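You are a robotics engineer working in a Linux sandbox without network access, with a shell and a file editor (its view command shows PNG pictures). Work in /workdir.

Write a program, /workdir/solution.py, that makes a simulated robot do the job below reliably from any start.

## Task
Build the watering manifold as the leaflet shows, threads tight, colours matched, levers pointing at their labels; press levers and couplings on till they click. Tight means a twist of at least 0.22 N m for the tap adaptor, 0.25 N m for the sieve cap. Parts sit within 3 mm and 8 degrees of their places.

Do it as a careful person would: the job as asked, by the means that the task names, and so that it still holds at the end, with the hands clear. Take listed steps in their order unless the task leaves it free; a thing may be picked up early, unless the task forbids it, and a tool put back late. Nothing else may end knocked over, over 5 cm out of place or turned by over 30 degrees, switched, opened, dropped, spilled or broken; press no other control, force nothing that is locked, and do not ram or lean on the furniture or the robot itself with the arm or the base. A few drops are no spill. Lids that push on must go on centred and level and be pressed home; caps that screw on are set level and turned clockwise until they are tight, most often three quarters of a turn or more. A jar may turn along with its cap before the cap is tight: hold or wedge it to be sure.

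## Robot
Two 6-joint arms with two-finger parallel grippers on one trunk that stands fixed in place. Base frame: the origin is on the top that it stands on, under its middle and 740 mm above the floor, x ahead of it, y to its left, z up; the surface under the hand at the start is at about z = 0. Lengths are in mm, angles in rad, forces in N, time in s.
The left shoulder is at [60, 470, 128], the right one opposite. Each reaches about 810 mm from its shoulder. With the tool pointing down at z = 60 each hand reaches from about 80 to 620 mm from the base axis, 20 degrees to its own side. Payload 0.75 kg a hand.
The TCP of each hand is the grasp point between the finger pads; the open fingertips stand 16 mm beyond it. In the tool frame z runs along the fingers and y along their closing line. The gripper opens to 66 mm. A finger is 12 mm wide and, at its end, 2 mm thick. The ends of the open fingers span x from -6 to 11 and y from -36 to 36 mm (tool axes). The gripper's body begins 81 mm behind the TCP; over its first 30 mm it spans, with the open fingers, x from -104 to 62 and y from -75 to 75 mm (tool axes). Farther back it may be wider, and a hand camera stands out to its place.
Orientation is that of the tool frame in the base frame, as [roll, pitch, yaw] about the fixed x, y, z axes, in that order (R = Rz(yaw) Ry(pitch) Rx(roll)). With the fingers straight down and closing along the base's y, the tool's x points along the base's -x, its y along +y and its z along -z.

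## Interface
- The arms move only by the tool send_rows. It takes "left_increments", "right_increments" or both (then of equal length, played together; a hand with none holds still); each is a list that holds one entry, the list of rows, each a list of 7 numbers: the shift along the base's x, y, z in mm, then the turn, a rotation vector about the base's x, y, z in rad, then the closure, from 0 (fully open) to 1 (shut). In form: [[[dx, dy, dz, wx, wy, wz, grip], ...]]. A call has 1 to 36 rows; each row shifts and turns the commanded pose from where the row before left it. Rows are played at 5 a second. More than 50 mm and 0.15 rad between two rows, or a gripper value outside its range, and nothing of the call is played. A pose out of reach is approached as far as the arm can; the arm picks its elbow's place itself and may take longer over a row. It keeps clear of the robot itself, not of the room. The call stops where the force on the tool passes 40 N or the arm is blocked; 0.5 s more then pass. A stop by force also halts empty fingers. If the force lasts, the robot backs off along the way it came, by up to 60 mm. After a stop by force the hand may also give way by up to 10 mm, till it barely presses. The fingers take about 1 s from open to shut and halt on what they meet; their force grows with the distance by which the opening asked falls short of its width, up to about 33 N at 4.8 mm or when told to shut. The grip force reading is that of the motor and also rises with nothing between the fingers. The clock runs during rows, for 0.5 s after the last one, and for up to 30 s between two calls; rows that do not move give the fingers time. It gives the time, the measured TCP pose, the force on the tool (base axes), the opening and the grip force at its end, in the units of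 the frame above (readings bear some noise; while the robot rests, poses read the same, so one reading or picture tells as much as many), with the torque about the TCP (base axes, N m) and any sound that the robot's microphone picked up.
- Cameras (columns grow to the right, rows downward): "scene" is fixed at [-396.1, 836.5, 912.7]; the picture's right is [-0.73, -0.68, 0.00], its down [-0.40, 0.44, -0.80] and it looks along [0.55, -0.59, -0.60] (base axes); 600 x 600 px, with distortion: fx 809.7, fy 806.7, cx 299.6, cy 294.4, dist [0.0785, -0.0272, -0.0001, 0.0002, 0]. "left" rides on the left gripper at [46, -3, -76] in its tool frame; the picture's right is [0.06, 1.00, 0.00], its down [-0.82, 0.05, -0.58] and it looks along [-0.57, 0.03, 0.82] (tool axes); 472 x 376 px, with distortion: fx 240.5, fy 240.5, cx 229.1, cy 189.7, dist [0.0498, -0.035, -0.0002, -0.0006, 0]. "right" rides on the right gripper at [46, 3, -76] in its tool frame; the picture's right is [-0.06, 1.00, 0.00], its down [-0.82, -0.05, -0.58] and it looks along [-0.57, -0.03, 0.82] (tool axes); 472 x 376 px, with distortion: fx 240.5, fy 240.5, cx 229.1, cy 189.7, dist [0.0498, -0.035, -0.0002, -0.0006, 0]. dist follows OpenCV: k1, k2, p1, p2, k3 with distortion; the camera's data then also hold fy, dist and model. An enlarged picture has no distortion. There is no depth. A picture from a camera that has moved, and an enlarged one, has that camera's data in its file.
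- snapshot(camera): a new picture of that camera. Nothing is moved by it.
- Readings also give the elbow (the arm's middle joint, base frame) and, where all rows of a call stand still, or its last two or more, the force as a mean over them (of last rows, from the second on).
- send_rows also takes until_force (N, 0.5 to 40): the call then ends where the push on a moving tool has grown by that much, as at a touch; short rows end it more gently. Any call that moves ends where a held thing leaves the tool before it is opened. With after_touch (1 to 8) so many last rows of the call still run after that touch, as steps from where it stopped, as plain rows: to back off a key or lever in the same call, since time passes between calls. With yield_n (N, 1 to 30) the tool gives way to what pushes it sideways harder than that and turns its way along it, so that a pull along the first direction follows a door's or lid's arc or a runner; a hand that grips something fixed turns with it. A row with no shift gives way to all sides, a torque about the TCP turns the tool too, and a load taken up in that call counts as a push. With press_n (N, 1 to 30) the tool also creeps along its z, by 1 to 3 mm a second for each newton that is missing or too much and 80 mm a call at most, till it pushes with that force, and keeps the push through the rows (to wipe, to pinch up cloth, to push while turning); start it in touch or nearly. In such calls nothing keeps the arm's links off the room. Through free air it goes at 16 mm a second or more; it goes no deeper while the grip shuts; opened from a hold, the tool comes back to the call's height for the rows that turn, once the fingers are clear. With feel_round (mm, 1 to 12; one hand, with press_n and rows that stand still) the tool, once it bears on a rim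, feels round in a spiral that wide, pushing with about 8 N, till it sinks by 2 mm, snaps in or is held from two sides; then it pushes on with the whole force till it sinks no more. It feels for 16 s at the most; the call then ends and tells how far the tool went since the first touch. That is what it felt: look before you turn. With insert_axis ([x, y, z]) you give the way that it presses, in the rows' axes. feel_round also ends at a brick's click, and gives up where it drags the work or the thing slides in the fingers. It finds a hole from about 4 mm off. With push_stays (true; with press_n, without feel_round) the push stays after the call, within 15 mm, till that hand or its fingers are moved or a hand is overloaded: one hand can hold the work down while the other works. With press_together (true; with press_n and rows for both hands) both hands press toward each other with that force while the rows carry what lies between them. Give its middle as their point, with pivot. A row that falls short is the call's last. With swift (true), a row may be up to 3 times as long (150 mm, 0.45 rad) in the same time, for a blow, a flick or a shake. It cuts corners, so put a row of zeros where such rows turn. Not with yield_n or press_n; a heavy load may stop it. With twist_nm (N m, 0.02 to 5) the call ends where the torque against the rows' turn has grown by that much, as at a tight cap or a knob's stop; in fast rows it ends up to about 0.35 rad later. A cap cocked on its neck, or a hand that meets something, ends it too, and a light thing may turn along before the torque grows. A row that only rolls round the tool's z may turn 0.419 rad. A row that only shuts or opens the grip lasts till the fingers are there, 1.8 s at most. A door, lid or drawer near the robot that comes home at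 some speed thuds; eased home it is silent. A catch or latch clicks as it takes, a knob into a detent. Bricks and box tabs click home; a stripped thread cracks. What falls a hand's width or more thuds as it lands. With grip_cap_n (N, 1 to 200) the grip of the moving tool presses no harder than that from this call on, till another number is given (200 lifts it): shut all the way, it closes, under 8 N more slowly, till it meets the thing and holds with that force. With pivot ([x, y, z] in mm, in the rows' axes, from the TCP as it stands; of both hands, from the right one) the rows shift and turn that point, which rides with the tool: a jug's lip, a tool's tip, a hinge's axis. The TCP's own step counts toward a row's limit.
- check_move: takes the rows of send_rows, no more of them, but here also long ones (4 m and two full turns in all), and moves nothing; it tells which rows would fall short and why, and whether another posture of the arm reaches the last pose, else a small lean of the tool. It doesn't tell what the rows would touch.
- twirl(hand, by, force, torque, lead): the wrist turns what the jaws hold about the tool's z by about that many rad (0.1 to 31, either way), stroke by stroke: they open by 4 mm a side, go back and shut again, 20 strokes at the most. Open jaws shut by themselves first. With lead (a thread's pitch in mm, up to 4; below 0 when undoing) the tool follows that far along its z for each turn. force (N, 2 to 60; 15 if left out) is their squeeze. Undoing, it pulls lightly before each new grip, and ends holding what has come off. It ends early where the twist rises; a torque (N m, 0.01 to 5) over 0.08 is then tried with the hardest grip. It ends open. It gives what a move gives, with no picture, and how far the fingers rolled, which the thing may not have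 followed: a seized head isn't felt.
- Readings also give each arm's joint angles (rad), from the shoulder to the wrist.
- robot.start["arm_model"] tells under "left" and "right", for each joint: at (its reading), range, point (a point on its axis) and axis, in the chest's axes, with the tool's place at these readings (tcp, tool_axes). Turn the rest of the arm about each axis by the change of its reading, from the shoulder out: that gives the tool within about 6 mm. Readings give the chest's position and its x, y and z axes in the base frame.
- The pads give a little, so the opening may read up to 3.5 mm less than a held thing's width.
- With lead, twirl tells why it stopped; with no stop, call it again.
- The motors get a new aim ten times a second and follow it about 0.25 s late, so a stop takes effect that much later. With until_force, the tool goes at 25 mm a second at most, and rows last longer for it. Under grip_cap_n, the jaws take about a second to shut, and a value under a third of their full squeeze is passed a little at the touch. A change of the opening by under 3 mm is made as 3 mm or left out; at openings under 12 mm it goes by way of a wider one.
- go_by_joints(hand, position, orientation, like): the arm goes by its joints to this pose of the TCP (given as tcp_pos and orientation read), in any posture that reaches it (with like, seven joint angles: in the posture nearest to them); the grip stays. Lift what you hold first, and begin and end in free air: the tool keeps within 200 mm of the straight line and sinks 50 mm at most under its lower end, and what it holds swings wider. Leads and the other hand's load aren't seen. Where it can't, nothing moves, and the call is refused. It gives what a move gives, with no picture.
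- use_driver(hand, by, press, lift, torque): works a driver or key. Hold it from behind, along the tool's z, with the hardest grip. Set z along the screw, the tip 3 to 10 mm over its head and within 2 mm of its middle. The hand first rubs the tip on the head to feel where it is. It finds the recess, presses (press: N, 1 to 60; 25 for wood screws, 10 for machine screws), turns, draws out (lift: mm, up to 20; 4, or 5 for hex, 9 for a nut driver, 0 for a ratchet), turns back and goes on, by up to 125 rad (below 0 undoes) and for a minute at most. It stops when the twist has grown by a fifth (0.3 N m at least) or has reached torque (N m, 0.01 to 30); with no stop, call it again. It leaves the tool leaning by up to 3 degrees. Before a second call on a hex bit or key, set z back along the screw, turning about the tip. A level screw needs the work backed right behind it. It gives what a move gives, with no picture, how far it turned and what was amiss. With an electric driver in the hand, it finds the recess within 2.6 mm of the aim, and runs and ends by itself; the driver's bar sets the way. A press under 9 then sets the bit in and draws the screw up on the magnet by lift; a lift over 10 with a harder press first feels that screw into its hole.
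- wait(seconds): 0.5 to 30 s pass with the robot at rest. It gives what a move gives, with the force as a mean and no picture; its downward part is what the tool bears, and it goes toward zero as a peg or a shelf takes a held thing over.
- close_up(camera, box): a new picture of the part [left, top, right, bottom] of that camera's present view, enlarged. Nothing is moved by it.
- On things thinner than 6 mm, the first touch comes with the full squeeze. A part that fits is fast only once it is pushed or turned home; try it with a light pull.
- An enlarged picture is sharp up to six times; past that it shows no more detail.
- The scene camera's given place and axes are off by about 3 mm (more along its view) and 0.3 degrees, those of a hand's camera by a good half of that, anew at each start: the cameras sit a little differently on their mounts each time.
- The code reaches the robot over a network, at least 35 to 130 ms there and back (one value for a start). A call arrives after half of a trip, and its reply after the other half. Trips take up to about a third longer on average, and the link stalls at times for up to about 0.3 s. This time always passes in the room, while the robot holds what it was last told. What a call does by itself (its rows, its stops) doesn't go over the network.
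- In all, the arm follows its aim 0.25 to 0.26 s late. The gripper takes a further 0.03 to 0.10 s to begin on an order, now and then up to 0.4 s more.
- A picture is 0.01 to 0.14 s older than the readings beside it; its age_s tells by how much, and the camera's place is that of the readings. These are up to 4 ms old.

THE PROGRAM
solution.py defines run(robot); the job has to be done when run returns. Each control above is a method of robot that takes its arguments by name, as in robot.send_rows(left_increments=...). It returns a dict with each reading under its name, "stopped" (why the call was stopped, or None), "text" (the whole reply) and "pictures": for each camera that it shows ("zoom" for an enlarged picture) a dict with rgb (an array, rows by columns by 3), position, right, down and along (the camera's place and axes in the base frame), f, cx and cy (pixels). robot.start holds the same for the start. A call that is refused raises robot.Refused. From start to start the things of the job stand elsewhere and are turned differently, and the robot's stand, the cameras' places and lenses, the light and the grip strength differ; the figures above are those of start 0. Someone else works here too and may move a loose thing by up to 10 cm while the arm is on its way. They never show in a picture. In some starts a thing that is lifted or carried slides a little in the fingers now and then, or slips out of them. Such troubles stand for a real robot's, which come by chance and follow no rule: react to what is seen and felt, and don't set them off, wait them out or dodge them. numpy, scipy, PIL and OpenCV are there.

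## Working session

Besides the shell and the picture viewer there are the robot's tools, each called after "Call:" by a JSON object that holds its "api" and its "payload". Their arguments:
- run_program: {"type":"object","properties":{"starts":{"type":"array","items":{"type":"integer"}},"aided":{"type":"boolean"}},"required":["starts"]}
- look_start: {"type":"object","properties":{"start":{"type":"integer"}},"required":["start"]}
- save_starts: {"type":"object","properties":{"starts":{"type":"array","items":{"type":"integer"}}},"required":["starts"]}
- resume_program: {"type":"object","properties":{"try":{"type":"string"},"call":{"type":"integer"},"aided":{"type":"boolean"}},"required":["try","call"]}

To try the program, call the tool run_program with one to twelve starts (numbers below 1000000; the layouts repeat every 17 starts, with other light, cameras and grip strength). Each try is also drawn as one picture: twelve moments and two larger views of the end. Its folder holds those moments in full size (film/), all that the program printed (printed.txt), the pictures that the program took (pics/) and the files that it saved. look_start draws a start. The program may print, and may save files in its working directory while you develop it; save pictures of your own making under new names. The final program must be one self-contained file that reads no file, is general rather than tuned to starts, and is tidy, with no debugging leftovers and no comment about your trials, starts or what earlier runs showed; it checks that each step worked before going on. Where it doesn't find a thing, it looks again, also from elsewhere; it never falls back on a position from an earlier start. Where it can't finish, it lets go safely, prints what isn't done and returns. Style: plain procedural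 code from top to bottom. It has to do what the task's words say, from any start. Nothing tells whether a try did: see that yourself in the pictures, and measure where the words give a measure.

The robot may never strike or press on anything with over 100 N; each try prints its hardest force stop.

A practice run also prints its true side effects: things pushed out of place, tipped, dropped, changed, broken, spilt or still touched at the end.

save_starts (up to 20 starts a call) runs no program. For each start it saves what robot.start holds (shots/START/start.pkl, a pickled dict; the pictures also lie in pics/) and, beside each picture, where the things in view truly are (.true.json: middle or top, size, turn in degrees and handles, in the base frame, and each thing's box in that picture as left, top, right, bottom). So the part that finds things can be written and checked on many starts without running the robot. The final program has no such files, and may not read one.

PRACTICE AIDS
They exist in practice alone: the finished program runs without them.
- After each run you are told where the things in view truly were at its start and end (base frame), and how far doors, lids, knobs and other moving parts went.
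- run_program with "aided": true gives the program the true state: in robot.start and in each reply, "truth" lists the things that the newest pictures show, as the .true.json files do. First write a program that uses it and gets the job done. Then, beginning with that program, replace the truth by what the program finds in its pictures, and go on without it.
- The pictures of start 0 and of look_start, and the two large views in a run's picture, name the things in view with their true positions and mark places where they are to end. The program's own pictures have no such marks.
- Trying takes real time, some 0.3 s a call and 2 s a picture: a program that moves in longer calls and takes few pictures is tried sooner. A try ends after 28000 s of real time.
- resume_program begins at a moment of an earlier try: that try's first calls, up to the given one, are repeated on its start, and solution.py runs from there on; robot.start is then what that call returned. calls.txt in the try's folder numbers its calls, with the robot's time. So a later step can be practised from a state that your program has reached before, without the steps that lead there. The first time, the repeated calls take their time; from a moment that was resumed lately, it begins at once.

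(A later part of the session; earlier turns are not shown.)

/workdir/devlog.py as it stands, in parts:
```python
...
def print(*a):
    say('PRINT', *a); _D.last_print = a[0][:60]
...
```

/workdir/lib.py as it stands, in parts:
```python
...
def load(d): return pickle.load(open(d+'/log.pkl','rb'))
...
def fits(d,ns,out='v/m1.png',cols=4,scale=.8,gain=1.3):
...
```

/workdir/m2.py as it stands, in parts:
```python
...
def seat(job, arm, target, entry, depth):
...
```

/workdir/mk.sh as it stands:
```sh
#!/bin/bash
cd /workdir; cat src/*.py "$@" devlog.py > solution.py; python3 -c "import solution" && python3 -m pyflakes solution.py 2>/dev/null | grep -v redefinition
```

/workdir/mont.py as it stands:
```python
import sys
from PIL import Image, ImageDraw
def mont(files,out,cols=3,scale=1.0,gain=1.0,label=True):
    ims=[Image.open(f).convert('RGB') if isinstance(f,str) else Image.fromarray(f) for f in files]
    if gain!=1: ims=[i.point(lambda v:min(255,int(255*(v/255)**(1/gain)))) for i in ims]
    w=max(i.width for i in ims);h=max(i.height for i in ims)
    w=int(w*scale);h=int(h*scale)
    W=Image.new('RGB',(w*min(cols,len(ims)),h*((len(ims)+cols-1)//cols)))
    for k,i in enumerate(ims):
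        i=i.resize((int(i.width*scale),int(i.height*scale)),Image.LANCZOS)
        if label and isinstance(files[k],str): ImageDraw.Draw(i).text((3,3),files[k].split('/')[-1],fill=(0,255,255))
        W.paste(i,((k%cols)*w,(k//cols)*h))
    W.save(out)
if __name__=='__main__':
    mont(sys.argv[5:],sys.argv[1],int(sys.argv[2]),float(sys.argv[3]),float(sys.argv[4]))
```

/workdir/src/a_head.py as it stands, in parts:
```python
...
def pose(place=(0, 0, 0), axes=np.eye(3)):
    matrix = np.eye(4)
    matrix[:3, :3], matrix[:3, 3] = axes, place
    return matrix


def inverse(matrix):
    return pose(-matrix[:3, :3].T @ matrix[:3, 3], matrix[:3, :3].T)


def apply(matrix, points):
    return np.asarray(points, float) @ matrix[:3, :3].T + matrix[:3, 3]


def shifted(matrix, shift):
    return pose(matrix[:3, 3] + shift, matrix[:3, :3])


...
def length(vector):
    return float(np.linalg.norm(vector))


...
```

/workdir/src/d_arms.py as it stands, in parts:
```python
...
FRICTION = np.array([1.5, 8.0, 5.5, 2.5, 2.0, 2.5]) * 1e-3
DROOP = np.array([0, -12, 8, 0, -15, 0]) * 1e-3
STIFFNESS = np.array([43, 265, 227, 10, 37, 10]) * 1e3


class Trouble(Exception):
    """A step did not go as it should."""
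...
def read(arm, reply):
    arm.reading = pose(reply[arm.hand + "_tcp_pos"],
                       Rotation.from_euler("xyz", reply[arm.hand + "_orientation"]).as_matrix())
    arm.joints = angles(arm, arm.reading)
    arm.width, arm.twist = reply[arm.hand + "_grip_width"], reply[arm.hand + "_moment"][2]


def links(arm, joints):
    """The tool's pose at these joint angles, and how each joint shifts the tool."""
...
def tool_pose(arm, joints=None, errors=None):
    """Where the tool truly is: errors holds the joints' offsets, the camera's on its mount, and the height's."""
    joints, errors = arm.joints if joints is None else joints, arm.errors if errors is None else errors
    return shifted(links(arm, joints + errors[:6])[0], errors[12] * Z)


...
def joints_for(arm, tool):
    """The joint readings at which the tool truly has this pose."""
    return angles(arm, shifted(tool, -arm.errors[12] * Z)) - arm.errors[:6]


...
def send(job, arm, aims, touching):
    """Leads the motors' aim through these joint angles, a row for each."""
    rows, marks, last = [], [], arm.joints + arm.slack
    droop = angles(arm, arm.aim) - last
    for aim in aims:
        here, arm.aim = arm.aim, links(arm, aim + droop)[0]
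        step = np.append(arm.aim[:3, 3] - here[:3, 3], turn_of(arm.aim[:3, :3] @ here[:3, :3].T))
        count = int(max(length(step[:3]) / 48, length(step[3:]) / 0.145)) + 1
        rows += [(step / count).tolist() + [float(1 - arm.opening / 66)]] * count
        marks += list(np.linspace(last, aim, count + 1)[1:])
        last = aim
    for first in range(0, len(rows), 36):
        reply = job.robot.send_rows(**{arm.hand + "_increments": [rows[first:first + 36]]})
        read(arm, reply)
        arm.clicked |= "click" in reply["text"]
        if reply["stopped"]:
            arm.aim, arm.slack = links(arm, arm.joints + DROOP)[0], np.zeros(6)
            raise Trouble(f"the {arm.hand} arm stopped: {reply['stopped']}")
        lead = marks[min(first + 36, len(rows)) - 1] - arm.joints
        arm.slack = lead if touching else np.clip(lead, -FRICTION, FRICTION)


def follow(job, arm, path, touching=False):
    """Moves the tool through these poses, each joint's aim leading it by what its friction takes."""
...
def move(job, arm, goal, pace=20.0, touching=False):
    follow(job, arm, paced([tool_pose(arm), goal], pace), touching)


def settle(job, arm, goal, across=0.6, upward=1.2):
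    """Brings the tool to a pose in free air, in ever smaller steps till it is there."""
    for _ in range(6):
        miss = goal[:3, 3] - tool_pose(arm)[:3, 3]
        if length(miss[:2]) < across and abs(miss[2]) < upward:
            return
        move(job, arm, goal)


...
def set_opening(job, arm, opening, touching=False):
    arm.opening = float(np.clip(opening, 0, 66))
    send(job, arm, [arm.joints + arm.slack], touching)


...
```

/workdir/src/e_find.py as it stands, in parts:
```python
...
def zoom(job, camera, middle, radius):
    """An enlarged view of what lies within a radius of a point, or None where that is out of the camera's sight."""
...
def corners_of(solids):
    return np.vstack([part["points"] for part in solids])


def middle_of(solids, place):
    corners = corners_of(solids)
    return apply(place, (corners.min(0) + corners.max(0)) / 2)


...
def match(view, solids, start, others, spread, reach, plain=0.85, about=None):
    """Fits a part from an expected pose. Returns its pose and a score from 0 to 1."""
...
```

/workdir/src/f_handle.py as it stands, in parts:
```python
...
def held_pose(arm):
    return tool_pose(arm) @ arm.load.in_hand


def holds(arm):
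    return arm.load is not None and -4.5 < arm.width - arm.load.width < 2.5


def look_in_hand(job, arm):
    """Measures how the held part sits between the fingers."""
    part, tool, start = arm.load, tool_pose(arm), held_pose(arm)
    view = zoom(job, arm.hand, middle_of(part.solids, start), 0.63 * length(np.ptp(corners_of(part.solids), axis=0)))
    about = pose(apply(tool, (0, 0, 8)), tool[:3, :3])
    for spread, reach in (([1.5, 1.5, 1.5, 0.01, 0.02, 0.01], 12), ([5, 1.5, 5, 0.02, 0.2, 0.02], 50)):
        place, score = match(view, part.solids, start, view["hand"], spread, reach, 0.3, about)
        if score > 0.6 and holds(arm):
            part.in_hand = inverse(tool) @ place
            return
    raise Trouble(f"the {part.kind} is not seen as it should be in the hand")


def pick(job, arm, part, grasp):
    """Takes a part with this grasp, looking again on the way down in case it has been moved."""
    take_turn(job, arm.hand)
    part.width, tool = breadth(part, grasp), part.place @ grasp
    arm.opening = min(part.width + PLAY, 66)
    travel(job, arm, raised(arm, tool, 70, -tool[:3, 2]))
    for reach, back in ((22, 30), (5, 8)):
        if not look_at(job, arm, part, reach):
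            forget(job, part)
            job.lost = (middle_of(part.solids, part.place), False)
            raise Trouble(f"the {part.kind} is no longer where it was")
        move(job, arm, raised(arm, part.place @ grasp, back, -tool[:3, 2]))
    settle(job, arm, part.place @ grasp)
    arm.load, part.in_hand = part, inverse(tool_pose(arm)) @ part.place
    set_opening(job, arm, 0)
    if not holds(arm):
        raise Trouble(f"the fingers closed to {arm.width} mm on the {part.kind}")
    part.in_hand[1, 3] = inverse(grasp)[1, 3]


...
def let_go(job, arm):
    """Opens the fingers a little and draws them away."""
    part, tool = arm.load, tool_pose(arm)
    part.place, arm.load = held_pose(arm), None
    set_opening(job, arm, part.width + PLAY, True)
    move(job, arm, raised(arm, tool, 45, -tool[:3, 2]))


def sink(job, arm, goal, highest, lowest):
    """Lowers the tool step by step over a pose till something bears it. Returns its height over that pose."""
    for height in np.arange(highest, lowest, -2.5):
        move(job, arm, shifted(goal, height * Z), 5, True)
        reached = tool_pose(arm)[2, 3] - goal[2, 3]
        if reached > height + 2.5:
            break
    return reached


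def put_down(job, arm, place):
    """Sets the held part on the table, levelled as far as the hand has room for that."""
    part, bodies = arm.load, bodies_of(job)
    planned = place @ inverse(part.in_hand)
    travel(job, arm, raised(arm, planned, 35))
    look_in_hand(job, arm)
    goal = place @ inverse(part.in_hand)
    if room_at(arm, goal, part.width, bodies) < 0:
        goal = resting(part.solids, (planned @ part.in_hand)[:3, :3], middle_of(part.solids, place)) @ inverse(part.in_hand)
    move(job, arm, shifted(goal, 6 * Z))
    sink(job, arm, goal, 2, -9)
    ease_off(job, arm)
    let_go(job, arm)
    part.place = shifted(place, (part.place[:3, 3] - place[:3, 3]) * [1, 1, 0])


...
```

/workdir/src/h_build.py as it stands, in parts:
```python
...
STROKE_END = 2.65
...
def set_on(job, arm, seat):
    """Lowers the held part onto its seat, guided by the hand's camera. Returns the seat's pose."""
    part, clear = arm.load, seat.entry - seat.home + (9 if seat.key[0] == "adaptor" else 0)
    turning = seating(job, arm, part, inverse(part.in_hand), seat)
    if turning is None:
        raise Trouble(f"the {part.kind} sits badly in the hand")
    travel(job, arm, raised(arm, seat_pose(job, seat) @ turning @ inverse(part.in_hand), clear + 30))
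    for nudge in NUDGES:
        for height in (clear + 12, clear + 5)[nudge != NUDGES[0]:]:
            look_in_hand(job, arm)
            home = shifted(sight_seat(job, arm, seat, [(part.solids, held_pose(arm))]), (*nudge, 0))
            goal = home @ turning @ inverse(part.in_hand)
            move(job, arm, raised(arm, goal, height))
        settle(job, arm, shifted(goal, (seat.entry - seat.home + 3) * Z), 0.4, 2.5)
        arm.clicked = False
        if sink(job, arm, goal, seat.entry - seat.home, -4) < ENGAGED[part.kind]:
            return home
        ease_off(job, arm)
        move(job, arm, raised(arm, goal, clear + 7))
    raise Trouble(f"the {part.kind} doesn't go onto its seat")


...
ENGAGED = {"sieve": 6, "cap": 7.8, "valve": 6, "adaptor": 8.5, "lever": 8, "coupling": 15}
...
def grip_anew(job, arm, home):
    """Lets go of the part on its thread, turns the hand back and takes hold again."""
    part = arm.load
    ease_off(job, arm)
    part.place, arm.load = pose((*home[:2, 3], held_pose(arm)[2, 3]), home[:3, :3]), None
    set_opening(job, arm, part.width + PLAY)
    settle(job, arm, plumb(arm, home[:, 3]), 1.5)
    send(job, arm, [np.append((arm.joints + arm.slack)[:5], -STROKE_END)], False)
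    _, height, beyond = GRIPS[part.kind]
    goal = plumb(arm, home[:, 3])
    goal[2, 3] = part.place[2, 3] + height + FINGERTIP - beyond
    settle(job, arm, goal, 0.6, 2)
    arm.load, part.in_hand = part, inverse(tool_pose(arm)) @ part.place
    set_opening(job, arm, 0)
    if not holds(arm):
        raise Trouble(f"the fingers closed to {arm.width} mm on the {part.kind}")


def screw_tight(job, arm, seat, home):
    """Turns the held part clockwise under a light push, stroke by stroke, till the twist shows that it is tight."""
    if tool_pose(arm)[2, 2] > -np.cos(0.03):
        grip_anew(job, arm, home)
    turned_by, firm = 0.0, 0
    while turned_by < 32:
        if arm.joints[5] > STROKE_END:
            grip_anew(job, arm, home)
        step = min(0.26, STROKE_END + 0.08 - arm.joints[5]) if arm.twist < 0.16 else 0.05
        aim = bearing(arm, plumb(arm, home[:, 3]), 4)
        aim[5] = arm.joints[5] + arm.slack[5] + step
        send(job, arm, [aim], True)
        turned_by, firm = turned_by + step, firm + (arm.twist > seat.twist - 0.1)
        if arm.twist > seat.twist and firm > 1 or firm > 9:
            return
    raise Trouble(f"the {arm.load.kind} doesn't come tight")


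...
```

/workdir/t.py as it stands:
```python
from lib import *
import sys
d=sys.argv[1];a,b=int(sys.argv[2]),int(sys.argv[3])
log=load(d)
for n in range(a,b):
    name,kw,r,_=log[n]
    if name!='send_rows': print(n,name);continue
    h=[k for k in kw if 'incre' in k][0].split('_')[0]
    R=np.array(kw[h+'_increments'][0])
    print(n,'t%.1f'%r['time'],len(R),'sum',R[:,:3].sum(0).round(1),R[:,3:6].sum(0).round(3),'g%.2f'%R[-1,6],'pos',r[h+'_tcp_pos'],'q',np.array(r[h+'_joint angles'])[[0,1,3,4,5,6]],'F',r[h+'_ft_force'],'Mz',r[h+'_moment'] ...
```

```bash
cd /workdir && export OMP_NUM_THREADS=1; python3 t.py runs/014_start0 122 176 | cut -c1-200 | sed 's/ Mz.*//'
```

```text
122 t173.8 3 sum [  1.1   6.2 -12.9] [ 0.007 -0.01   0.001] g1.00 pos [358.2, 84.9, 142.6] q [0.913 0.48  1.171 0.    1.508 0.951] F [4.6, -6.2, 0.6]
123 close_up
124 close_up
125 t174.9 2 sum [ 1.2  1.1 -4.5] [-0.006  0.005  0.001] g1.00 pos [361.3, 87.0, 138.7] q [0.902 0.48  1.185 0.002 1.491 0.941] F [3.4, -5.8, 1.7]
126 t175.8 2 sum [-1.6 -1.3 -1.6] [-0.002  0.002  0.002] g1.00 pos [361.0, 87.6, 136.8] q [0.902 0.48  1.192 0.002 1.484 0.941] F [3.8, -5.2, 1.0]
127 t176.8 2 sum [-0.2 -2.6 -4.4] [0.006 0.007 0.001] g1.00 pos [360.6, 86.6, 136.7] q [0.902 0.478 1.194 0.007 1.482 0.951] F [1.1, -0.7, -0.6]
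128 t177.9 2 sum [-0.3 -0.2  0.9] [ 0.005 -0.003 -0.009] g1.00 pos [358.8, 86.4, 136.9] q [0.906 0.478 1.192 0.007 1.487 0.949] F [0.1, 0.0, 0.1]
129 t178.9 2 sum [1.9 0.4 0.7] [-0.001 -0.003 -0.   ] g1.00 pos [358.9, 86.2, 137.0] q [0.906 0.48  1.192 0.007 1.485 0.944] F [-2.1, 3.9, -2.0]
130 t179.9 2 sum [ 1.1 -0.1  0.6] [ 0.    -0.003  0.   ] g1.00 pos [359.1, 85.8, 139.2] q [0.906 0.48  1.185 0.007 1.492 0.942] F [-3.2, 5.5, -2.0]
131 t180.8 2 sum [-0.   1.5 -3.3] [0.005 0.001 0.006] g1.00 pos [361.0, 86.1, 139.1] q [0.906 0.48  1.185 0.    1.489 0.946] F [0.6, -1.1, 0.9]
132 t182.0 3 sum [-1.2 -0.1 -4.3] [-0.     0.006  0.   ] g1.00 pos [361.2, 85.7, 137.0] q [0.906 0.48  1.192 0.    1.478 0.948] F [-0.2, -0.4, 0.3]
133 t183.1 3 sum [ 0.1  0.  -2.8] [ 0.     0.    -0.004] g1.00 pos [361.5, 85.1, 136.2] q [0.906 0.48  1.192 0.    1.475 0.948] F [0.2, 1.0, -0.1]
134 t184.1 2 sum [ 1.9 -1.7  9.8] [-0.012 -0.018  0.001] g1.00 pos [361.5, 85.2, 135.7] q [0.906 0.482 1.192 0.    1.475 0.948] F [0.8, -1.1, 0.1]
135 t185.1 2 sum [-1.   0.8 10.9] [-0.007  0.004 -0.001] g1.00 pos [360.6, 86.4, 140.9] q [0.906 0.482 1.175 0.    1.501 0.948] F [0.8, 0.1, -1.7]
136 close_up
137 close_up
138 t186.3 2 sum [-0.4  0.   6.4] [-0.005 -0.002  0.   ] g1.00 pos [360.1, 85.9, 145.4] q [0.906 0.482 1.161 0.002 1.517 0.948] F [0.4, 0.3, -2.6]
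139 close_up
140 close_up
141 t187.4 2 sum [-1.7  0.8 -7.8] [ 0.004 -0.006  0.002] g1.00 pos [361.2, 85.1, 141.8] q [0.906 0.48  1.175 0.    1.497 0.948] F [5.5, -5.4, 0.9]
142 t188.3 2 sum [-1.7  0.9 -4.2] [ 0.002 -0.001 -0.   ] g1.00 pos [359.6, 87.1, 137.4] q [0.906 0.473 1.199 0.    1.478 0.948] F [5.6, -6.5, 0.1]
143 t189.3 2 sum [ 0.5 -2.1 -4.5] [ 0.007  0.006 -0.   ] g1.00 pos [358.3, 86.6, 135.0] q [0.909 0.473 1.208 0.    1.47  0.953] F [-0.2, -0.3, -1.1]
144 t190.2 2 sum [1.9 0.1 2.7] [ 0.    -0.001 -0.002] g1.00 pos [358.3, 86.1, 137.5] q [0.909 0.473 1.201 0.    1.478 0.948] F [-1.9, 3.3, -2.1]
145 t191.2 2 sum [ 1.1 -0.1  0.2] [-0.    -0.     0.007] g1.00 pos [358.6, 85.9, 138.1] q [0.909 0.473 1.199 0.    1.478 0.951] F [-0.7, 2.1, -2.0]
146 t192.1 2 sum [ 0.9  0.1 -0.4] [ 0.001  0.001 -0.003] g1.00 pos [359.2, 85.2, 141.5] q [0.909 0.473 1.187 0.    1.489 0.951] F [-3.0, 4.5, -1.3]
147 t193.1 2 sum [ 0.1  1.1 -4.3] [ 0.004  0.002 -0.   ] g1.00 pos [361.1, 85.2, 140.8] q [0.908 0.473 1.189 0.    1.478 0.948] F [2.4, -1.5, 1.4]
148 t194.2 3 sum [-1.6  0.3 -6.2] [0.007 0.005 0.002] g1.00 pos [361.4, 87.0, 137.0] q [ 0.908  0.473  1.201 -0.007  1.471  0.949] F [1.2, -2.7, 2.0]
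149 t195.4 3 sum [-0.8 -0.6 -2.5] [-0.003  0.004 -0.004] g1.00 pos [359.8, 86.7, 134.9] q [ 0.908  0.473  1.208 -0.002  1.466  0.944] F [1.4, -1.7, 1.8]
150 t196.5 2 sum [1.6 0.7 8.3] [-0.01  -0.012 -0.002] g1.00 pos [359.4, 87.2, 134.4] q [ 0.908  0.473  1.21  -0.002  1.468  0.944] F [-0.2, 0.6, -0.9]
151 t197.5 2 sum [-0.3 -1.7  4.5] [0.007 0.005 0.006] g1.00 pos [359.5, 87.1, 141.1] q [ 0.908  0.473  1.189 -0.002  1.492  0.951] F [-3.3, 3.0, -2.5]
152 close_up
153 close_up
154 t198.6 2 sum [ 2.9 -0.7 -1.1] [-0.005 -0.004 -0.003] g1.00 pos [360.8, 85.7, 141.2] q [ 0.908  0.475  1.187 -0.002  1.487  0.944] F [-4.4, 3.5, -1.2]
155 t199.6 2 sum [-1.5  1.9 -6.2] [0.01  0.008 0.005] g1.00 pos [361.1, 85.6, 139.0] q [ 0.908  0.478  1.185 -0.002  1.484  0.946] F [-1.5, 2.8, -0.2]
156 t200.5 2 sum [-0.8  0.1 -1. ] [0.    0.003 0.001] g1.00 pos [361.1, 85.7, 138.8] q [ 0.908  0.478  1.187 -0.002  1.484  0.948] F [-0.2, 1.1, -0.1]
157 t201.4 2 sum [-0.5  0.2 -1. ] [0.001 0.002 0.   ] g1.00 pos [361.1, 85.7, 138.6] q [ 0.908  0.478  1.187 -0.002  1.484  0.948] F [0.5, -0.7, 1.5]
158 t202.4 2 sum [-0.5  0.2 -0.8] [0.001 0.002 0.   ] g1.00 pos [361.0, 85.9, 136.5] q [ 0.908  0.48   1.194 -0.002  1.478  0.948] F [0.7, 0.4, 1.6]
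159 t203.3 2 sum [-0.2 -0.1 -2.4] [-0.001  0.     0.   ] g1.00 pos [360.6, 86.8, 133.6] q [ 0.908  0.48   1.203 -0.002  1.47   0.949] F [1.6, -2.0, 1.4]
160 t204.3 2 sum [ 0.  -0.  -3.2] [ 0.001  0.001 -0.005] g1.00 pos [360.8, 86.3, 132.6] q [ 0.908  0.482  1.204 -0.002  1.468  0.949] F [0.3, -0.3, 2.0]
161 t205.2 2 sum [ 0.1  0.1 -1.9] [-0.001 -0.001 -0.   ] g1.00 pos [360.9, 86.2, 131.5] q [ 0.908  0.482  1.206 -0.002  1.464  0.949] F [-0.6, -0.8, 0.8]
162 t206.4 3 sum [-0.   0.  -2.8] [0.001 0.    0.   ] g1.00 pos [361.0, 85.9, 128.7] q [ 0.908  0.485  1.21  -0.002  1.457  0.949] F [-0.3, -0.8, 2.1]
163 t207.3 2 sum [-0.1 -0.1 -1.9] [-0.001 -0.    -0.   ] g1.00 pos [360.6, 86.5, 125.7] q [ 0.908  0.485  1.22  -0.002  1.449  0.949] F [1.3, -1.2, 2.3]
164 t208.3 2 sum [ 0.1  0.1 -3.4] [ 0.002  0.001 -0.   ] g1.00 pos [360.7, 86.2, 123.9] q [ 0.908  0.485  1.225 -0.002  1.44   0.949] F [0.7, -0.4, 1.8]
165 t209.3 2 sum [-0.   0.  -2.5] [-0.  0.  0.] g1.00 pos [360.4, 86.6, 121.2] q [ 0.908  0.485  1.234 -0.002  1.433  0.949] F [0.2, -0.4, 1.8]
166 t210.2 2 sum [-0.   0.  -2.5] [ 0. -0.  0.] g1.00 pos [360.3, 86.5, 117.8] q [ 0.908  0.489  1.241 -0.002  1.424  0.949] F [-0.5, 0.7, 1.5]
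167 t211.2 2 sum [-0.   0.  -2.5] [-0.  0.  0.] g1.00 pos [360.9, 86.3, 115.4] q [ 0.908  0.489  1.248 -0.002  1.415  0.949] F [0.6, -1.8, 2.6]
168 t212.1 2 sum [-1.1 -0.8 -2.5] [-0.     0.    -0.003] g1.00 pos [360.6, 85.7, 113.5] q [ 0.908  0.492  1.25  -0.002  1.41   0.951] F [1.1, 0.3, 1.5]
169 t213.1 2 sum [-0.   0.  -2.5] [-0.  0.  0.] g1.00 pos [360.0, 85.9, 110.7] q [ 0.908  0.494  1.258 -0.002  1.401  0.949] F [1.2, -1.0, 1.5]
170 t214.0 2 sum [ 1.2  0.9 -2.5] [ 0.    -0.     0.004] g1.00 pos [360.2, 85.8, 109.2] q [ 0.908  0.494  1.262 -0.002  1.396  0.949] F [0.2, -0.5, 1.5]
171 t215.2 3 sum [-0.1 -0.1 -2.5] [-0.  0. -0.] g1.00 pos [359.9, 86.0, 106.8] q [ 0.908  0.494  1.269 -0.002  1.389  0.949] F [0.1, -0.7, 2.6]
172 t216.3 3 sum [-0.  -0.  -2.5] [-0.  0. -0.] g1.00 pos [360.0, 86.1, 103.2] q [ 0.908  0.497  1.278 -0.002  1.379  0.949] F [1.0, -1.1, 1.2]
173 t217.3 2 sum [ 0.1  0.1 -2.5] [ 0. -0.  0.] g1.00 pos [359.8, 86.4, 101.7] q [ 0.908  0.497  1.281 -0.002  1.374  0.948] F [0.2, -0.8, 6.8]
174 t218.2 2 sum [-0.5 -0.7  7.3] [-0.006 -0.009 -0.001] g1.00 pos [359.7, 86.5, 101.7] q [ 0.908  0.497  1.281 -0.002  1.375  0.948] F [-0.2, 1.0, -0.8]
175 t219.2 1 sum [0. 0. 0.] [ 0. -0.  0.] g0.35 pos [359.6, 88.4, 102.0] q [ 0.906  0.497  1.281 -0.003  1.382  0.946] F [-0.1, 1.7, -0.7]
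```

```bash
cd /workdir && export OMP_NUM_THREADS=1; cat > t2.py <<'E'
from lib import *
for d in sorted(glob.glob('runs/01[34]_start*')):
    log=load(d);out={'left':[],'right':[]}
    for n,(name,kw,r,_) in enumerate(log[:125]):
        if name!='send_rows': continue
        h=[k for k in kw if 'incre' in k][0].split('_')[0]
        out[h].append(r[h+'_ft_force']+r[h+'_moment'])
    for h in out:
        A=np.array(out[h]);print(d,h,len(A),'min',A.min(0),'max',A.max(0))
E
python3 t2.py
```

```text
runs/013_start0 left 26 min [-5.8  -9.3  -4.5  -0.17 -0.14 -0.07] max [6.4  9.5  3.8  0.13 0.12 0.05]
runs/013_start0 right 21 min [-4.1  -6.8  -3.5  -0.13 -0.15 -0.03] max [5.2  6.6  2.7  0.15 0.12 0.07]
runs/013_start13 left 29 min [-4.8  -6.1  -3.9  -0.14 -0.12 -0.04] max [5.9  6.4  3.   0.15 0.14 0.04]
runs/013_start13 right 20 min [-4.4  -9.3  -3.9  -0.16 -0.15 -0.04] max [6.9  9.6  2.9  0.16 0.13 0.07]
runs/013_start2 left 18 min [ -3.8  -10.6   -5.2   -0.14  -0.13  -0.06] max [ 4.3  10.2   3.6   0.11  0.09  0.06]
runs/013_start2 right 14 min [-3.1  -5.6  -3.5  -0.11 -0.13 -0.04] max [3.4  4.3  1.8  0.12 0.1  0.04]
runs/013_start6 left 30 min [-4.7  -4.3  -3.5  -0.2  -0.17 -0.06] max [4.6  5.8  3.1  0.17 0.1  0.03]
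runs/013_start6 right 20 min [-4.2  -9.6  -4.1  -0.12 -0.14 -0.03] max [4.7  6.9  3.7  0.13 0.1  0.07]
runs/014_start0 left 33 min [-5.9  -9.2  -4.2  -0.13 -0.13 -0.07] max [5.6  9.5  4.2  0.13 0.11 0.06]
runs/014_start0 right 21 min [-5.5  -6.8  -3.6  -0.15 -0.15 -0.03] max [4.8  6.4  3.   0.17 0.11 0.06]
runs/014_start13 left 30 min [-4.2  -6.1  -3.9  -0.14 -0.13 -0.05] max [4.6  6.5  2.6  0.14 0.13 0.05]
runs/014_start13 right 20 min [-3.6  -9.4  -4.9  -0.16 -0.16 -0.03] max [6.4  8.9  3.1  0.18 0.12 0.07]
runs/014_start2 left 18 min [ -3.9  -10.7   -3.5   -0.15  -0.12  -0.05] max [ 4.2  10.1   3.3   0.13  0.11  0.06]
runs/014_start2 right 15 min [-3.2  -5.3  -3.8  -0.13 -0.13 -0.03] max [3.3  3.6  2.2  0.14 0.11 0.05]
runs/014_start6 left 32 min [-4.6  -5.1  -3.3  -0.19 -0.18 -0.04] max [4.5  6.7  3.2  0.16 0.14 0.05]
runs/014_start6 right 20 min [-4.4  -8.2  -4.3  -0.14 -0.14 -0.02] max [4.7  8.2  3.1  0.15 0.09 0.04]
```

```bash
cd /workdir && export OMP_NUM_THREADS=1; python3 -c "
from lib import *
fits('runs/014_start0',[192,197,211,212,123,124],cols=3,scale=1,gain=1.5)"
```

```text
(no output)
```

View /workdir/v/m1.png

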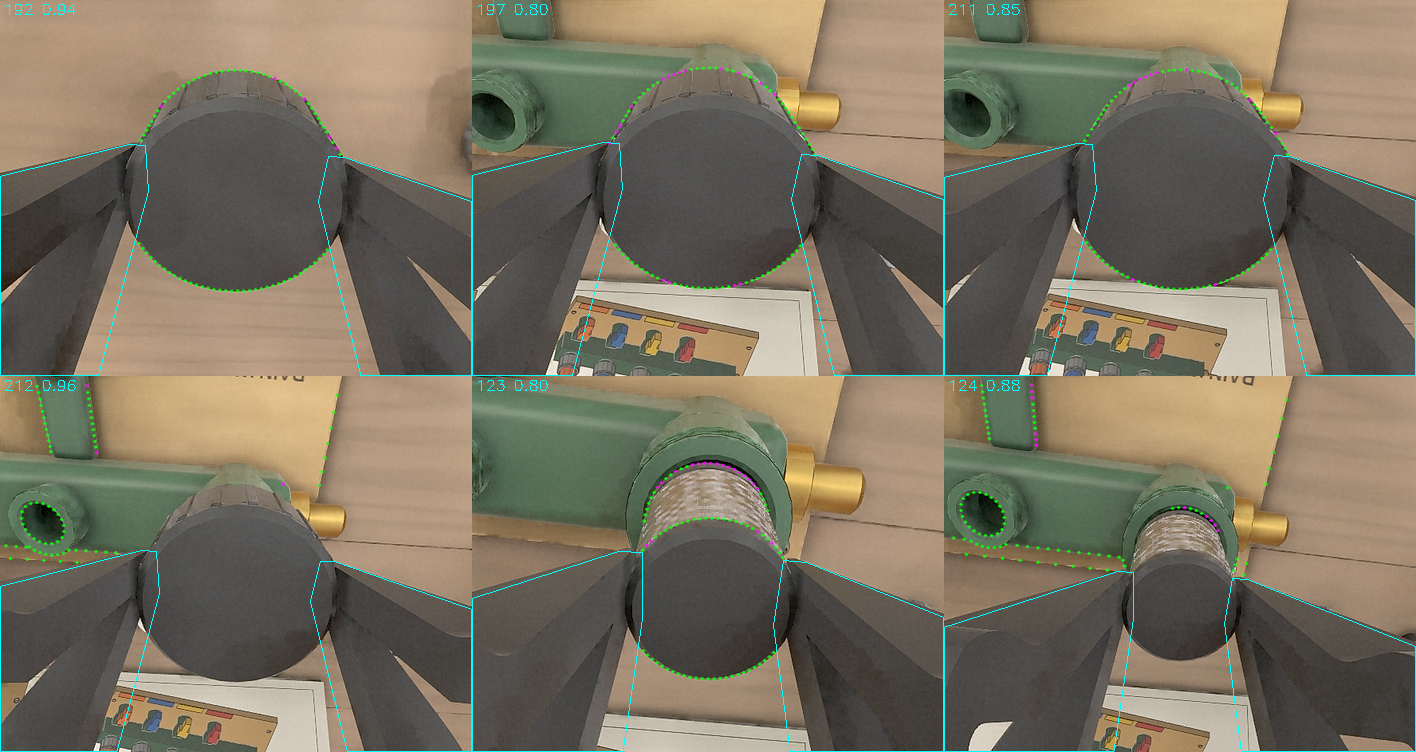

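```bash
cd /workdir && python3 - <<'E'
import re
def sub(f,a,b,n=1):
    s=open(f).read(); assert s.count(a)>=1,(f,a); open(f,'w').write(s.replace(a,b) if n==0 else s.replace(a,b,n))
f='src/d_arms.py'
sub(f,'''    arm.width, arm.twist = reply[arm.hand + "_grip_width"], reply[arm.hand + "_moment"][2]
''','''    arm.width = reply[arm.hand + "_grip_width"]
    arm.push, arm.twist = reply[arm.hand + "_ft_force"][2], reply[arm.hand + "_moment"][2]
''')
sub(f,'''STIFFNESS = np.array([43, 265, 227, 10, 37, 10]) * 1e3
''','''STIFFNESS = np.array([43, 265, 227, 10, 37, 10]) * 1e3
# An upward force reading (N) that the joints' friction alone doesn't give.
TOUCH = 6.5
''')
sub(f,'''        if reply["stopped"]:
            arm.aim, arm.slack = links(arm, arm.joints + DROOP)[0], np.zeros(6)
            raise Trouble(f"the {arm.hand} arm stopped: {reply['stopped']}")
        lead = marks[min(first + 36, len(rows)) - 1] - arm.joints
        arm.slack = lead if touching else np.clip(lead, -FRICTION, FRICTION)
''','''        if reply["stopped"] or "out of reach" in reply["text"]:
            arm.aim, arm.slack = links(arm, arm.joints + DROOP)[0], np.zeros(6)
            raise Trouble(f"the {arm.hand} arm stopped: {reply['stopped'] or 'out of reach'}")
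        lead = marks[min(first + 36, len(rows)) - 1] - arm.joints
        arm.slack = lead if touching or arm.push > TOUCH else np.clip(lead, -FRICTION, FRICTION)
''')
sub(f,'''def settle(job, arm, goal, across=0.6, upward=1.2):
    """Brings the tool to a pose in free air, in ever smaller steps till it is there."""
    for _ in range(6):
        miss = goal[:3, 3] - tool_pose(arm)[:3, 3]
        if length(miss[:2]) < across and abs(miss[2]) < upward:
            return
        move(job, arm, goal)
''','''def creep(job, arm, goal, touching=False, least=0.0025):
    """A small step toward a pose. The big joints stick, so the wrist makes up for their least changes."""
    change = joints_for(arm, goal) - arm.joints
    change[:3] *= abs(change[:3]) > least
    rest = goal[:3, 3] - tool_pose(arm, arm.joints + change)[:3, 3]
    change[3:5] += np.linalg.lstsq(links(arm, arm.joints)[1][3:5].T, rest, rcond=None)[0]
    follow(job, arm, [tool_pose(arm, arm.joints + change)] * 2, touching)


def settle(job, arm, goal, across=0.6, along=1.5):
    """Brings the tool to a pose in free air, in ever smaller steps till it is there."""
    for _ in range(6):
        miss = apply(inverse(tool_pose(arm)), goal[:3, 3])
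        if length(miss[:2]) < across and abs(miss[2]) < along:
            return
        creep(job, arm, goal, least=0.008 if abs(miss[2]) < along else 0.0025)
''')
f='src/f_handle.py'
sub(f,'''    part, tool, start = arm.load, tool_pose(arm), held_pose(arm)
    view = zoom(job, arm.hand, middle_of(part.solids, start), 0.63 * length(np.ptp(corners_of(part.solids), axis=0)))
    about = pose(apply(tool, (0, 0, 8)), tool[:3, :3])
    for spread, reach in (([1.5, 1.5, 1.5, 0.01, 0.02, 0.01], 12), ([5, 1.5, 5, 0.02, 0.2, 0.02], 50)):
        place, score = match(view, part.solids, start, view["hand"], spread, reach, 0.3, about)
        if score > 0.6 and holds(arm):
            part.in_hand = inverse(tool) @ place
            return
''','''    part, tool = arm.load, tool_pose(arm)
    start = tool @ part.gripped
    view = zoom(job, arm.hand, middle_of(part.solids, start), 0.63 * length(np.ptp(corners_of(part.solids), axis=0)))
    about = pose(apply(tool, (0, 0, 8)), tool[:3, :3])
    for slid, spread, reach in ((False, [1.5, 1.5, 1.5, 0.01, 0.015, 0.01], 12), (True, [5, 1.5, 5, 0.02, 0.2, 0.02], 50)):
        place, score = match(view, part.solids, start, view["hand"], spread, reach, 0.3, about)
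        if score > 0.6 and holds(arm):
            part.in_hand = inverse(tool) @ place
            part.gripped = part.in_hand if slid else part.gripped
            return
''')
sub(f,'''    arm.load, part.in_hand = part, inverse(tool_pose(arm)) @ part.place
    set_opening(job, arm, 0)
    if not holds(arm):
        raise Trouble(f"the fingers closed to {arm.width} mm on the {part.kind}")
    part.in_hand[1, 3] = inverse(grasp)[1, 3]
''','''    close_on(job, arm, part)
    part.in_hand[1, 3] = inverse(grasp)[1, 3]
''')
sub(f,'''def pick(job, arm, part, grasp):''','''def close_on(job, arm, part):
    arm.load = part
    part.gripped = part.in_hand = inverse(tool_pose(arm)) @ part.place
    set_opening(job, arm, 0)
    if not holds(arm):
        raise Trouble(f"the fingers closed to {arm.width} mm on the {part.kind}")


def pick(job, arm, part, grasp):''')
sub(f,'''    settle(job, arm, part.place @ grasp)
''','''    move(job, arm, part.place @ grasp)
    settle(job, arm, part.place @ grasp)
''')
sub(f,'''    for height in np.arange(highest, lowest, -2.5):
        move(job, arm, shifted(goal, height * Z), 5, True)
        reached = tool_pose(arm)[2, 3] - goal[2, 3]
        if reached > height + 2.5:
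            break
    return reached
''','''    for height in np.arange(highest, lowest, -2.5):
        creep(job, arm, shifted(goal, height * Z), True)
        if arm.push > TOUCH:
            break
    return tool_pose(arm)[2, 3] - goal[2, 3]
''')
sub(f,'sink(job, arm, goal, 2, -9)','sink(job, arm, goal, 2, -12)')
f='src/h_build.py'
sub(f,'''        settle(job, arm, shifted(goal, (seat.entry - seat.home + 3) * Z), 0.4, 2.5)
        arm.clicked = False
        if sink(job, arm, goal, seat.entry - seat.home, -4) < ENGAGED[part.kind]:''','''        move(job, arm, shifted(goal, (seat.entry - seat.home + 3) * Z))
        settle(job, arm, shifted(goal, (seat.entry - seat.home + 3) * Z), 0.4, 2)
        arm.clicked = False
        if sink(job, arm, goal, seat.entry - seat.home + 0.5, -9) < ENGAGED[part.kind]:''')
sub(f,'''    send(job, arm, [np.append((arm.joints + arm.slack)[:5], -STROKE_END)], False)
''','''    aim = arm.joints + arm.slack
    send(job, arm, [np.append(aim[:5], roll) for roll in np.arange(aim[5], -STROKE_END - 0.07, -0.14)], False)
''')
sub(f,'''    arm.load, part.in_hand = part, inverse(tool_pose(arm)) @ part.place
    set_opening(job, arm, 0)
    if not holds(arm):
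        raise Trouble(f"the fingers closed to {arm.width} mm on the {part.kind}")
''','''    close_on(job, arm, part)
''')
sub(f,'''    if tool_pose(arm)[2, 2] > -np.cos(0.03):''','''    if tool_pose(arm)[2, 2] > -np.cos(0.05):''')
E
cat > m4.py <<'E'

_list_seats = list_seats
def list_seats(job):
    s = _list_seats(job)
    mode = int(abs(job.robot.start['left_tcp_pos'][1]) * 10) % 2
    order = [10, 2, 6, 14, 11, 3, 7, 15] if mode else [2, 6, 14, 10, 0, 1]
    return [s[i] for i in order]
E
./mk.sh m4.py; grep -n "_wrap('sink'\|_wrap('push'" devlog.py | cut -c1-60
```

```text
63:_wrap('push', lambda r, job, arm, goal, force, rows=2: ('
64:_wrap('sink', lambda r, job, arm, goal, *a: ('  h %.1f' %
```

Call:
{"api": "run_program", "payload": {"starts": [0,1,3,6,9,13]}}

```text
start 0: the program ran to its end; ended at 769 s after 649 calls; force stops 0; side effects: none; picture: runs/015_start0/film.png
truly, at the start (base frame, mm): check valve middle [208.0, -115.0, 12.0], turned -118.0 degrees; check valve middle [193.0, 93.0, 12.0], turned -173.0 degrees; check valve middle [432.0, 262.0, 12.0], turned 110.0 degrees; check valve middle [432.0, 36.0, 12.0], turned -167.0 degrees; mesh sieve middle [377.0, 409.0, 23.0], turned 146.0 degrees; tap adaptor middle [210.0, -54.0, 22.0], turned 45.0 degrees; red hose coupling middle [428.0, -88.0, 15.0], turned 149.0 degrees; red tap lever middle [479.0, -344.0, 8.0], turned 122.0 degrees; tap adaptor middle [430.0, 190.0, 22.0], turned 44.0 degrees; yellow hose coupling middle [279.0, -493.0, 15.0], turned -122.0 degrees; yellow tap lever middle [393.0, -309.0, 8.0], turned -52.0 degrees; tap adaptor middle [597.0, 255.0, 22.0], turned 50.0 degrees; blue hose coupling middle [456.0, -257.0, 15.0], turned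 -100.0 degrees; blue tap lever middle [436.0, -497.0, 8.0], turned 25.0 degrees; tap adaptor middle [196.0, 397.0, 22.0], turned 156.0 degrees; orange hose coupling middle [447.0, -163.0, 15.0], turned 153.0 degrees
truly, at the end (base frame, mm): check valve middle [193.0, 93.0, 12.0], turned -173.0 degrees; check valve middle [432.0, 262.0, 12.0], turned 110.0 degrees; check valve middle [432.0, 36.0, 12.0], turned -167.0 degrees; mesh sieve middle [359.0, 85.0, 74.0], turned 142.0 degrees; tap adaptor middle [210.0, -54.0, 22.0], turned 45.0 degrees; red hose coupling middle [358.0, 5.0, 108.0], turned 85.0 degrees; red tap lever middle [280.0, 5.0, 44.0], turned -91.0 degrees; tap adaptor middle [430.0, 190.0, 22.0], turned 44.0 degrees; yellow hose coupling middle [279.0, -493.0, 15.0], turned -122.0 degrees; yellow tap lever middle [393.0, -309.0, 8.0], turned -52.0 degrees; tap adaptor middle [597.0, 255.0, 22.0], turned 50.0 degrees; blue hose coupling middle [456.0, -257.0, 15.0], turned -100.0 degrees; blue tap lever middle [436.0, -497.0, 8.0], turned 25.0 degrees; tap adaptor middle [358.0, 5.0, 79.0], turned 167.0 degrees; orange hose coupling middle [447.0, -163.0, 15.0], turned 153.0 degrees; orange tap lever middle [176.0, -332.0, 8.0], turned -90.0 degrees
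The manifold is built.

start 1: the program ran to its end; ended at 3 s after 1 calls; force stops 0; side effects: none; picture: runs/015_start1/film.png
truly, at the start (base frame, mm): check valve middle [369.0, 229.0, 12.0], turned -31.0 degrees; check valve middle [192.0, 24.0, 12.0], turned -163.0 degrees; check valve middle [455.0, 404.0, 12.0], turned -57.0 degrees; check valve middle [281.0, 317.0, 12.0], turned 11.0 degrees; mesh sieve middle [142.0, 64.0, 23.0], turned -137.0 degrees; tap adaptor middle [467.0, 264.0, 22.0], turned 161.0 degrees; red hose coupling middle [439.0, -212.0, 15.0], turned -65.0 degrees; red tap lever middle [160.0, -338.0, 8.0], turned -75.0 degrees; tap adaptor middle [170.0, 374.0, 22.0], turned 11.0 degrees; yellow hose coupling middle [140.0, -267.0, 15.0], turned -31.0 degrees; yellow tap lever middle [410.0, -281.0, 8.0], turned -79.0 degrees; tap adaptor middle [123.0, 181.0, 22.0], turned 40.0 degrees; blue hose coupling middle [283.0, -514.0, 15.0], turned -81.0 degrees; blue tap lever middle [433.0, -493.0, 8.0], turned -170.0 degrees; tap adaptor middle [434.0, -106.0, 22.0], turned -96.0 degrees; orange hose coupling middle [360.0, -355.0, 15.0], turned -174.0 degrees
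truly, at the end (base frame, mm): check valve middle [369.0, 229.0, 12.0], turned -31.0 degrees; check valve middle [192.0, 24.0, 12.0], turned -163.0 degrees; check valve middle [455.0, 404.0, 12.0], turned -57.0 degrees; check valve middle [281.0, 317.0, 12.0], turned 11.0 degrees; mesh sieve middle [142.0, 64.0, 23.0], turned -137.0 degrees; tap adaptor middle [467.0, 264.0, 22.0], turned 161.0 degrees; red hose coupling middle [439.0, -212.0, 15.0], turned -65.0 degrees; red tap lever middle [160.0, -338.0, 8.0], turned -75.0 degrees; tap adaptor middle [170.0, 374.0, 22.0], turned 11.0 degrees; yellow hose coupling middle [140.0, -267.0, 15.0], turned -31.0 degrees; yellow tap lever middle [410.0, -281.0, 8.0], turned -79.0 degrees; tap adaptor middle [123.0, 181.0, 22.0], turned 40.0 degrees; blue hose coupling middle [283.0, -514.0, 15.0], turned -81.0 degrees; blue tap lever middle [433.0, -493.0, 8.0], turned -170.0 degrees; tap adaptor middle [434.0, -106.0, 22.0], turned -96.0 degrees; orange hose coupling middle [360.0, -355.0, 15.0], turned -174.0 degrees
CRASH

start 3: the program ran to its end; ended at 771 s after 674 calls; force stops 0; side effects: none; picture: runs/015_start3/film.png
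truly, at the start (base frame, mm): check valve middle [414.0, -70.0, 12.0], turned 90.0 degrees; check valve middle [105.0, 40.0, 12.0], turned -47.0 degrees; check valve middle [321.0, 274.0, 12.0], turned -145.0 degrees; check valve middle [139.0, -31.0, 12.0], turned 24.0 degrees; mesh sieve middle [221.0, 305.0, 23.0], turned 113.0 degrees; tap adaptor middle [111.0, -104.0, 22.0], turned -79.0 degrees; red hose coupling middle [127.0, -294.0, 15.0], turned -104.0 degrees; red tap lever middle [280.0, -384.0, 8.0], turned 17.0 degrees; tap adaptor middle [68.0, 311.0, 22.0], turned -177.0 degrees; yellow hose coupling middle [389.0, -238.0, 15.0], turned -65.0 degrees; yellow tap lever middle [254.0, -314.0, 8.0], turned -165.0 degrees; tap adaptor middle [500.0, 283.0, 22.0], turned 31.0 degrees; blue hose coupling middle [398.0, -160.0, 15.0], turned 167.0 degrees; tap adaptor middle [36.0, 105.0, 22.0], turned 157.0 degrees; orange hose coupling middle [369.0, -347.0, 15.0], turned 29.0 degrees; orange tap lever middle [283.0, -448.0, 8.0], turned 107.0 degrees
truly, at the end (base frame, mm): check valve middle [414.0, -70.0, 12.0], turned 90.0 degrees; check valve middle [105.0, 40.0, 12.0], turned -47.0 degrees; check valve middle [308.0, -45.0, 66.0], turned -90.0 degrees; check valve middle [139.0, -31.0, 12.0], turned 24.0 degrees; mesh sieve middle [308.0, 34.0, 74.0], turned 107.0 degrees; tap adaptor middle [308.0, -45.0, 79.0], turned -75.0 degrees; red hose coupling middle [308.0, -45.0, 106.0], turned -100.0 degrees; red tap lever middle [230.0, -45.0, 44.0], turned -90.0 degrees; tap adaptor middle [68.0, 311.0, 22.0], turned -177.0 degrees; yellow hose coupling middle [389.0, -238.0, 15.0], turned -65.0 degrees; yellow tap lever middle [254.0,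 -314.0, 8.0], turned -165.0 degrees; tap adaptor middle [500.0, 283.0, 22.0], turned 31.0 degrees; blue hose coupling middle [398.0, -160.0, 15.0], turned 167.0 degrees; tap adaptor middle [36.0, 105.0, 22.0], turned 157.0 degrees; orange hose coupling middle [369.0, -347.0, 15.0], turned 29.0 degrees; orange tap lever middle [283.0, -448.0, 8.0], turned 107.0 degrees
The manifold is built.

start 6: the program ran to its end; ended at 235 s after 181 calls; force stops 0; side effects: none; picture: runs/015_start6/film.png
truly, at the start (base frame, mm): check valve middle [315.0, 323.0, 12.0], turned 70.0 degrees; check valve middle [308.0, 525.0, 12.0], turned 119.0 degrees; check valve middle [312.0, 375.0, 12.0], turned 99.0 degrees; check valve middle [403.0, 396.0, 12.0], turned -84.0 degrees; mesh sieve middle [165.0, 263.0, 23.0], turned 172.0 degrees; tap adaptor middle [269.0, 450.0, 22.0], turned 106.0 degrees; red tap lever middle [115.0, -82.0, 8.0], turned 123.0 degrees; tap adaptor middle [415.0, 525.0, 22.0], turned -13.0 degrees; yellow hose coupling middle [363.0, -157.0, 15.0], turned -47.0 degrees; yellow tap lever middle [212.0, -79.0, 8.0], turned -18.0 degrees; tap adaptor middle [450.0, 287.0, 22.0], turned -93.0 degrees; blue hose coupling middle [453.0, -274.0, 15.0], turned -102.0 degrees; blue tap lever middle [342.0, -259.0, 8.0], turned -179.0 degrees; tap adaptor middle [198.0, 443.0, 22.0], turned 65.0 degrees; orange hose coupling middle [431.0, -139.0, 15.0], turned -83.0 degrees; orange tap lever middle [204.0, -276.0, 8.0], turned 102.0 degrees
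truly, at the end (base frame, mm): check valve middle [315.0, 323.0, 12.0], turned 70.0 degrees; check valve middle [358.0, 25.0, 66.0], turned 122.0 degrees; check valve middle [312.0, 375.0, 12.0], turned 99.0 degrees; check valve middle [403.0, 396.0, 12.0], turned -84.0 degrees; mesh sieve middle [165.0, 263.0, 23.0], turned 172.0 degrees; tap adaptor middle [269.0, 450.0, 22.0], turned 106.0 degrees; red hose coupling middle [156.0, -339.0, 15.0], turned -166.0 degrees; red tap lever middle [115.0, -82.0, 8.0], turned 123.0 degrees; tap adaptor middle [415.0, 525.0, 22.0], turned -13.0 degrees; yellow hose coupling middle [363.0, -157.0, 15.0], turned -47.0 degrees; yellow tap lever middle [212.0, -79.0, 8.0], turned -18.0 degrees; tap adaptor middle [450.0, 287.0, 22.0], turned -93.0 degrees; blue hose coupling middle [453.0, -274.0, 15.0], turned -102.0 degrees; blue tap lever middle [342.0, -259.0, 8.0], turned -179.0 degrees; tap adaptor middle [198.0, 443.0, 22.0], turned 65.0 degrees; orange hose coupling middle [431.0, -139.0, 15.0], turned -83.0 degrees
Not done: adaptor of the blue outlet, coupling of the blue o

start 9: the program ran to its end; ended at 274 s after 227 calls; force stops 0; side effects: none; picture: runs/015_start9/film.png
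truly, at the start (base frame, mm): check valve middle [469.0, 238.0, 12.0], turned -24.0 degrees; check valve middle [455.0, 78.0, 12.0], turned 117.0 degrees; check valve middle [199.0, 314.0, 12.0], turned -160.0 degrees; check valve middle [143.0, 130.0, 12.0], turned -177.0 degrees; mesh sieve middle [386.0, 325.0, 23.0], turned 149.0 degrees; tap adaptor middle [360.0, 218.0, 22.0], turned 35.0 degrees; red hose coupling middle [268.0, -484.0, 15.0], turned -81.0 degrees; red tap lever middle [429.0, -309.0, 8.0], turned 133.0 degrees; tap adaptor middle [567.0, 347.0, 22.0], turned -94.0 degrees; yellow hose coupling middle [339.0, -331.0, 15.0], turned 25.0 degrees; yellow tap lever middle [445.0, -104.0, 8.0], turned -104.0 degrees; tap adaptor middle [209.0, 182.0, 22.0], turned 112.0 degrees; blue hose coupling middle [215.0, -23.0, 15.0], turned -125.0 degrees; blue tap lever middle [338.0, -409.0, 8.0], turned -3.0 degrees; tap adaptor middle [93.0, 311.0, 22.0], turned 26.0 degrees; orange hose coupling middle [193.0, -109.0, 15.0], turned -108.0 degrees
truly, at the end (base frame, mm): check valve middle [469.0, 238.0, 12.0], turned -24.0 degrees; check valve middle [455.0, 78.0, 12.0], turned 117.0 degrees; check valve middle [358.0, 5.0, 66.0], turned -163.0 degrees; check valve middle [143.0, 130.0, 12.0], turned -177.0 degrees; mesh sieve middle [386.0, 325.0, 23.0], turned 149.0 degrees; tap adaptor middle [360.0, 218.0, 22.0], turned 35.0 degrees; red hose coupling middle [268.0, -484.0, 15.0], turned -81.0 degrees; red tap lever middle [280.0, 5.0, 44.0], turned -90.0 degrees; tap adaptor middle [567.0, 347.0, 22.0], turned -94.0 degrees; yellow hose coupling middle [339.0, -331.0, 15.0], turned 25.0 degrees; yellow tap lever middle [445.0, -104.0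, 8.0], turned -104.0 degrees; tap adaptor middle [209.0, 182.0, 22.0], turned 112.0 degrees; blue hose coupling middle [215.0, -23.0, 15.0], turned -125.0 degrees; blue tap lever middle [338.0, -409.0, 8.0], turned -3.0 degrees; tap adaptor middle [93.0, 311.0, 22.0], turned 26.0 degrees; orange hose coupling middle [193.0, -109.0, 15.0], turned -108.0 degrees
Not done: adaptor of the red outlet, coupling of the red out

start 13: the program ran to its end; ended at 795 s after 664 calls; force stops 0; side effects: none; picture: runs/015_start13/film.png
truly, at the start (base frame, mm): check valve middle [191.0, 50.0, 12.0], turned -131.0 degrees; check valve middle [225.0, 383.0, 12.0], turned -143.0 degrees; check valve middle [251.0, 555.0, 12.0], turned -160.0 degrees; check valve middle [423.0, 221.0, 12.0], turned 101.0 degrees; mesh sieve middle [61.0, 279.0, 23.0], turned -138.0 degrees; tap adaptor middle [430.0, 107.0, 22.0], turned -81.0 degrees; red hose coupling middle [196.0, -178.0, 15.0], turned 166.0 degrees; red tap lever middle [413.0, -248.0, 8.0], turned 110.0 degrees; tap adaptor middle [422.0, 319.0, 22.0], turned 173.0 degrees; yellow hose coupling middle [389.0, -325.0, 15.0], turned -142.0 degrees; yellow tap lever middle [335.0, -206.0, 8.0], turned 86.0 degrees; tap adaptor middle [289.0, 476.0, 22.0], turned -86.0 degrees; blue hose coupling middle [445.0, 36.0, 15.0], turned 175.0 degrees; blue tap lever middle [168.0, -360.0, 8.0], turned -5.0 degrees; tap adaptor middle [340.0, 315.0, 22.0], turned -177.0 degrees; orange hose coupling middle [406.0, -181.0, 15.0], turned -169.0 degrees
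truly, at the end (base frame, mm): check valve middle [98.0, 50.0, 12.0], turned -131.0 degrees; check valve middle [358.0, -25.0, 66.0], turned -77.0 degrees; check valve middle [251.0, 555.0, 12.0], turned -160.0 degrees; check valve middle [423.0, 221.0, 12.0], turned 101.0 degrees; tap adaptor middle [358.0, -25.0, 79.0], turned -90.0 degrees; red hose coupling middle [196.0, -178.0, 15.0], turned 166.0 degrees; red tap lever middle [413.0, -248.0, 8.0], turned 110.0 degrees; tap adaptor middle [422.0, 319.0, 22.0], turned 173.0 degrees; yellow hose coupling middle [389.0, -325.0, 15.0], turned -142.0 degrees; yellow tap lever middle [335.0, -206.0, 8.0], turned 86.0 degrees; tap adaptor middle [289.0, 476.0, 22.0], turned -86.0 degrees; blue hose coupling middle [358.0, -25.0, 106.0], turned 138.0 degrees; blue tap lever middle [280.0, -25.0, 44.0], turned -91.0 degrees; tap adaptor middle [340.0, 315.0, 22.0], turned -177.0 degrees; orange hose coupling middle [406.0, -181.0, 15.0], turned -169.0 degrees; orange tap lever middle [222.0, -286.0, 8.0], turned 41.0 degrees
The manifold is built.
```

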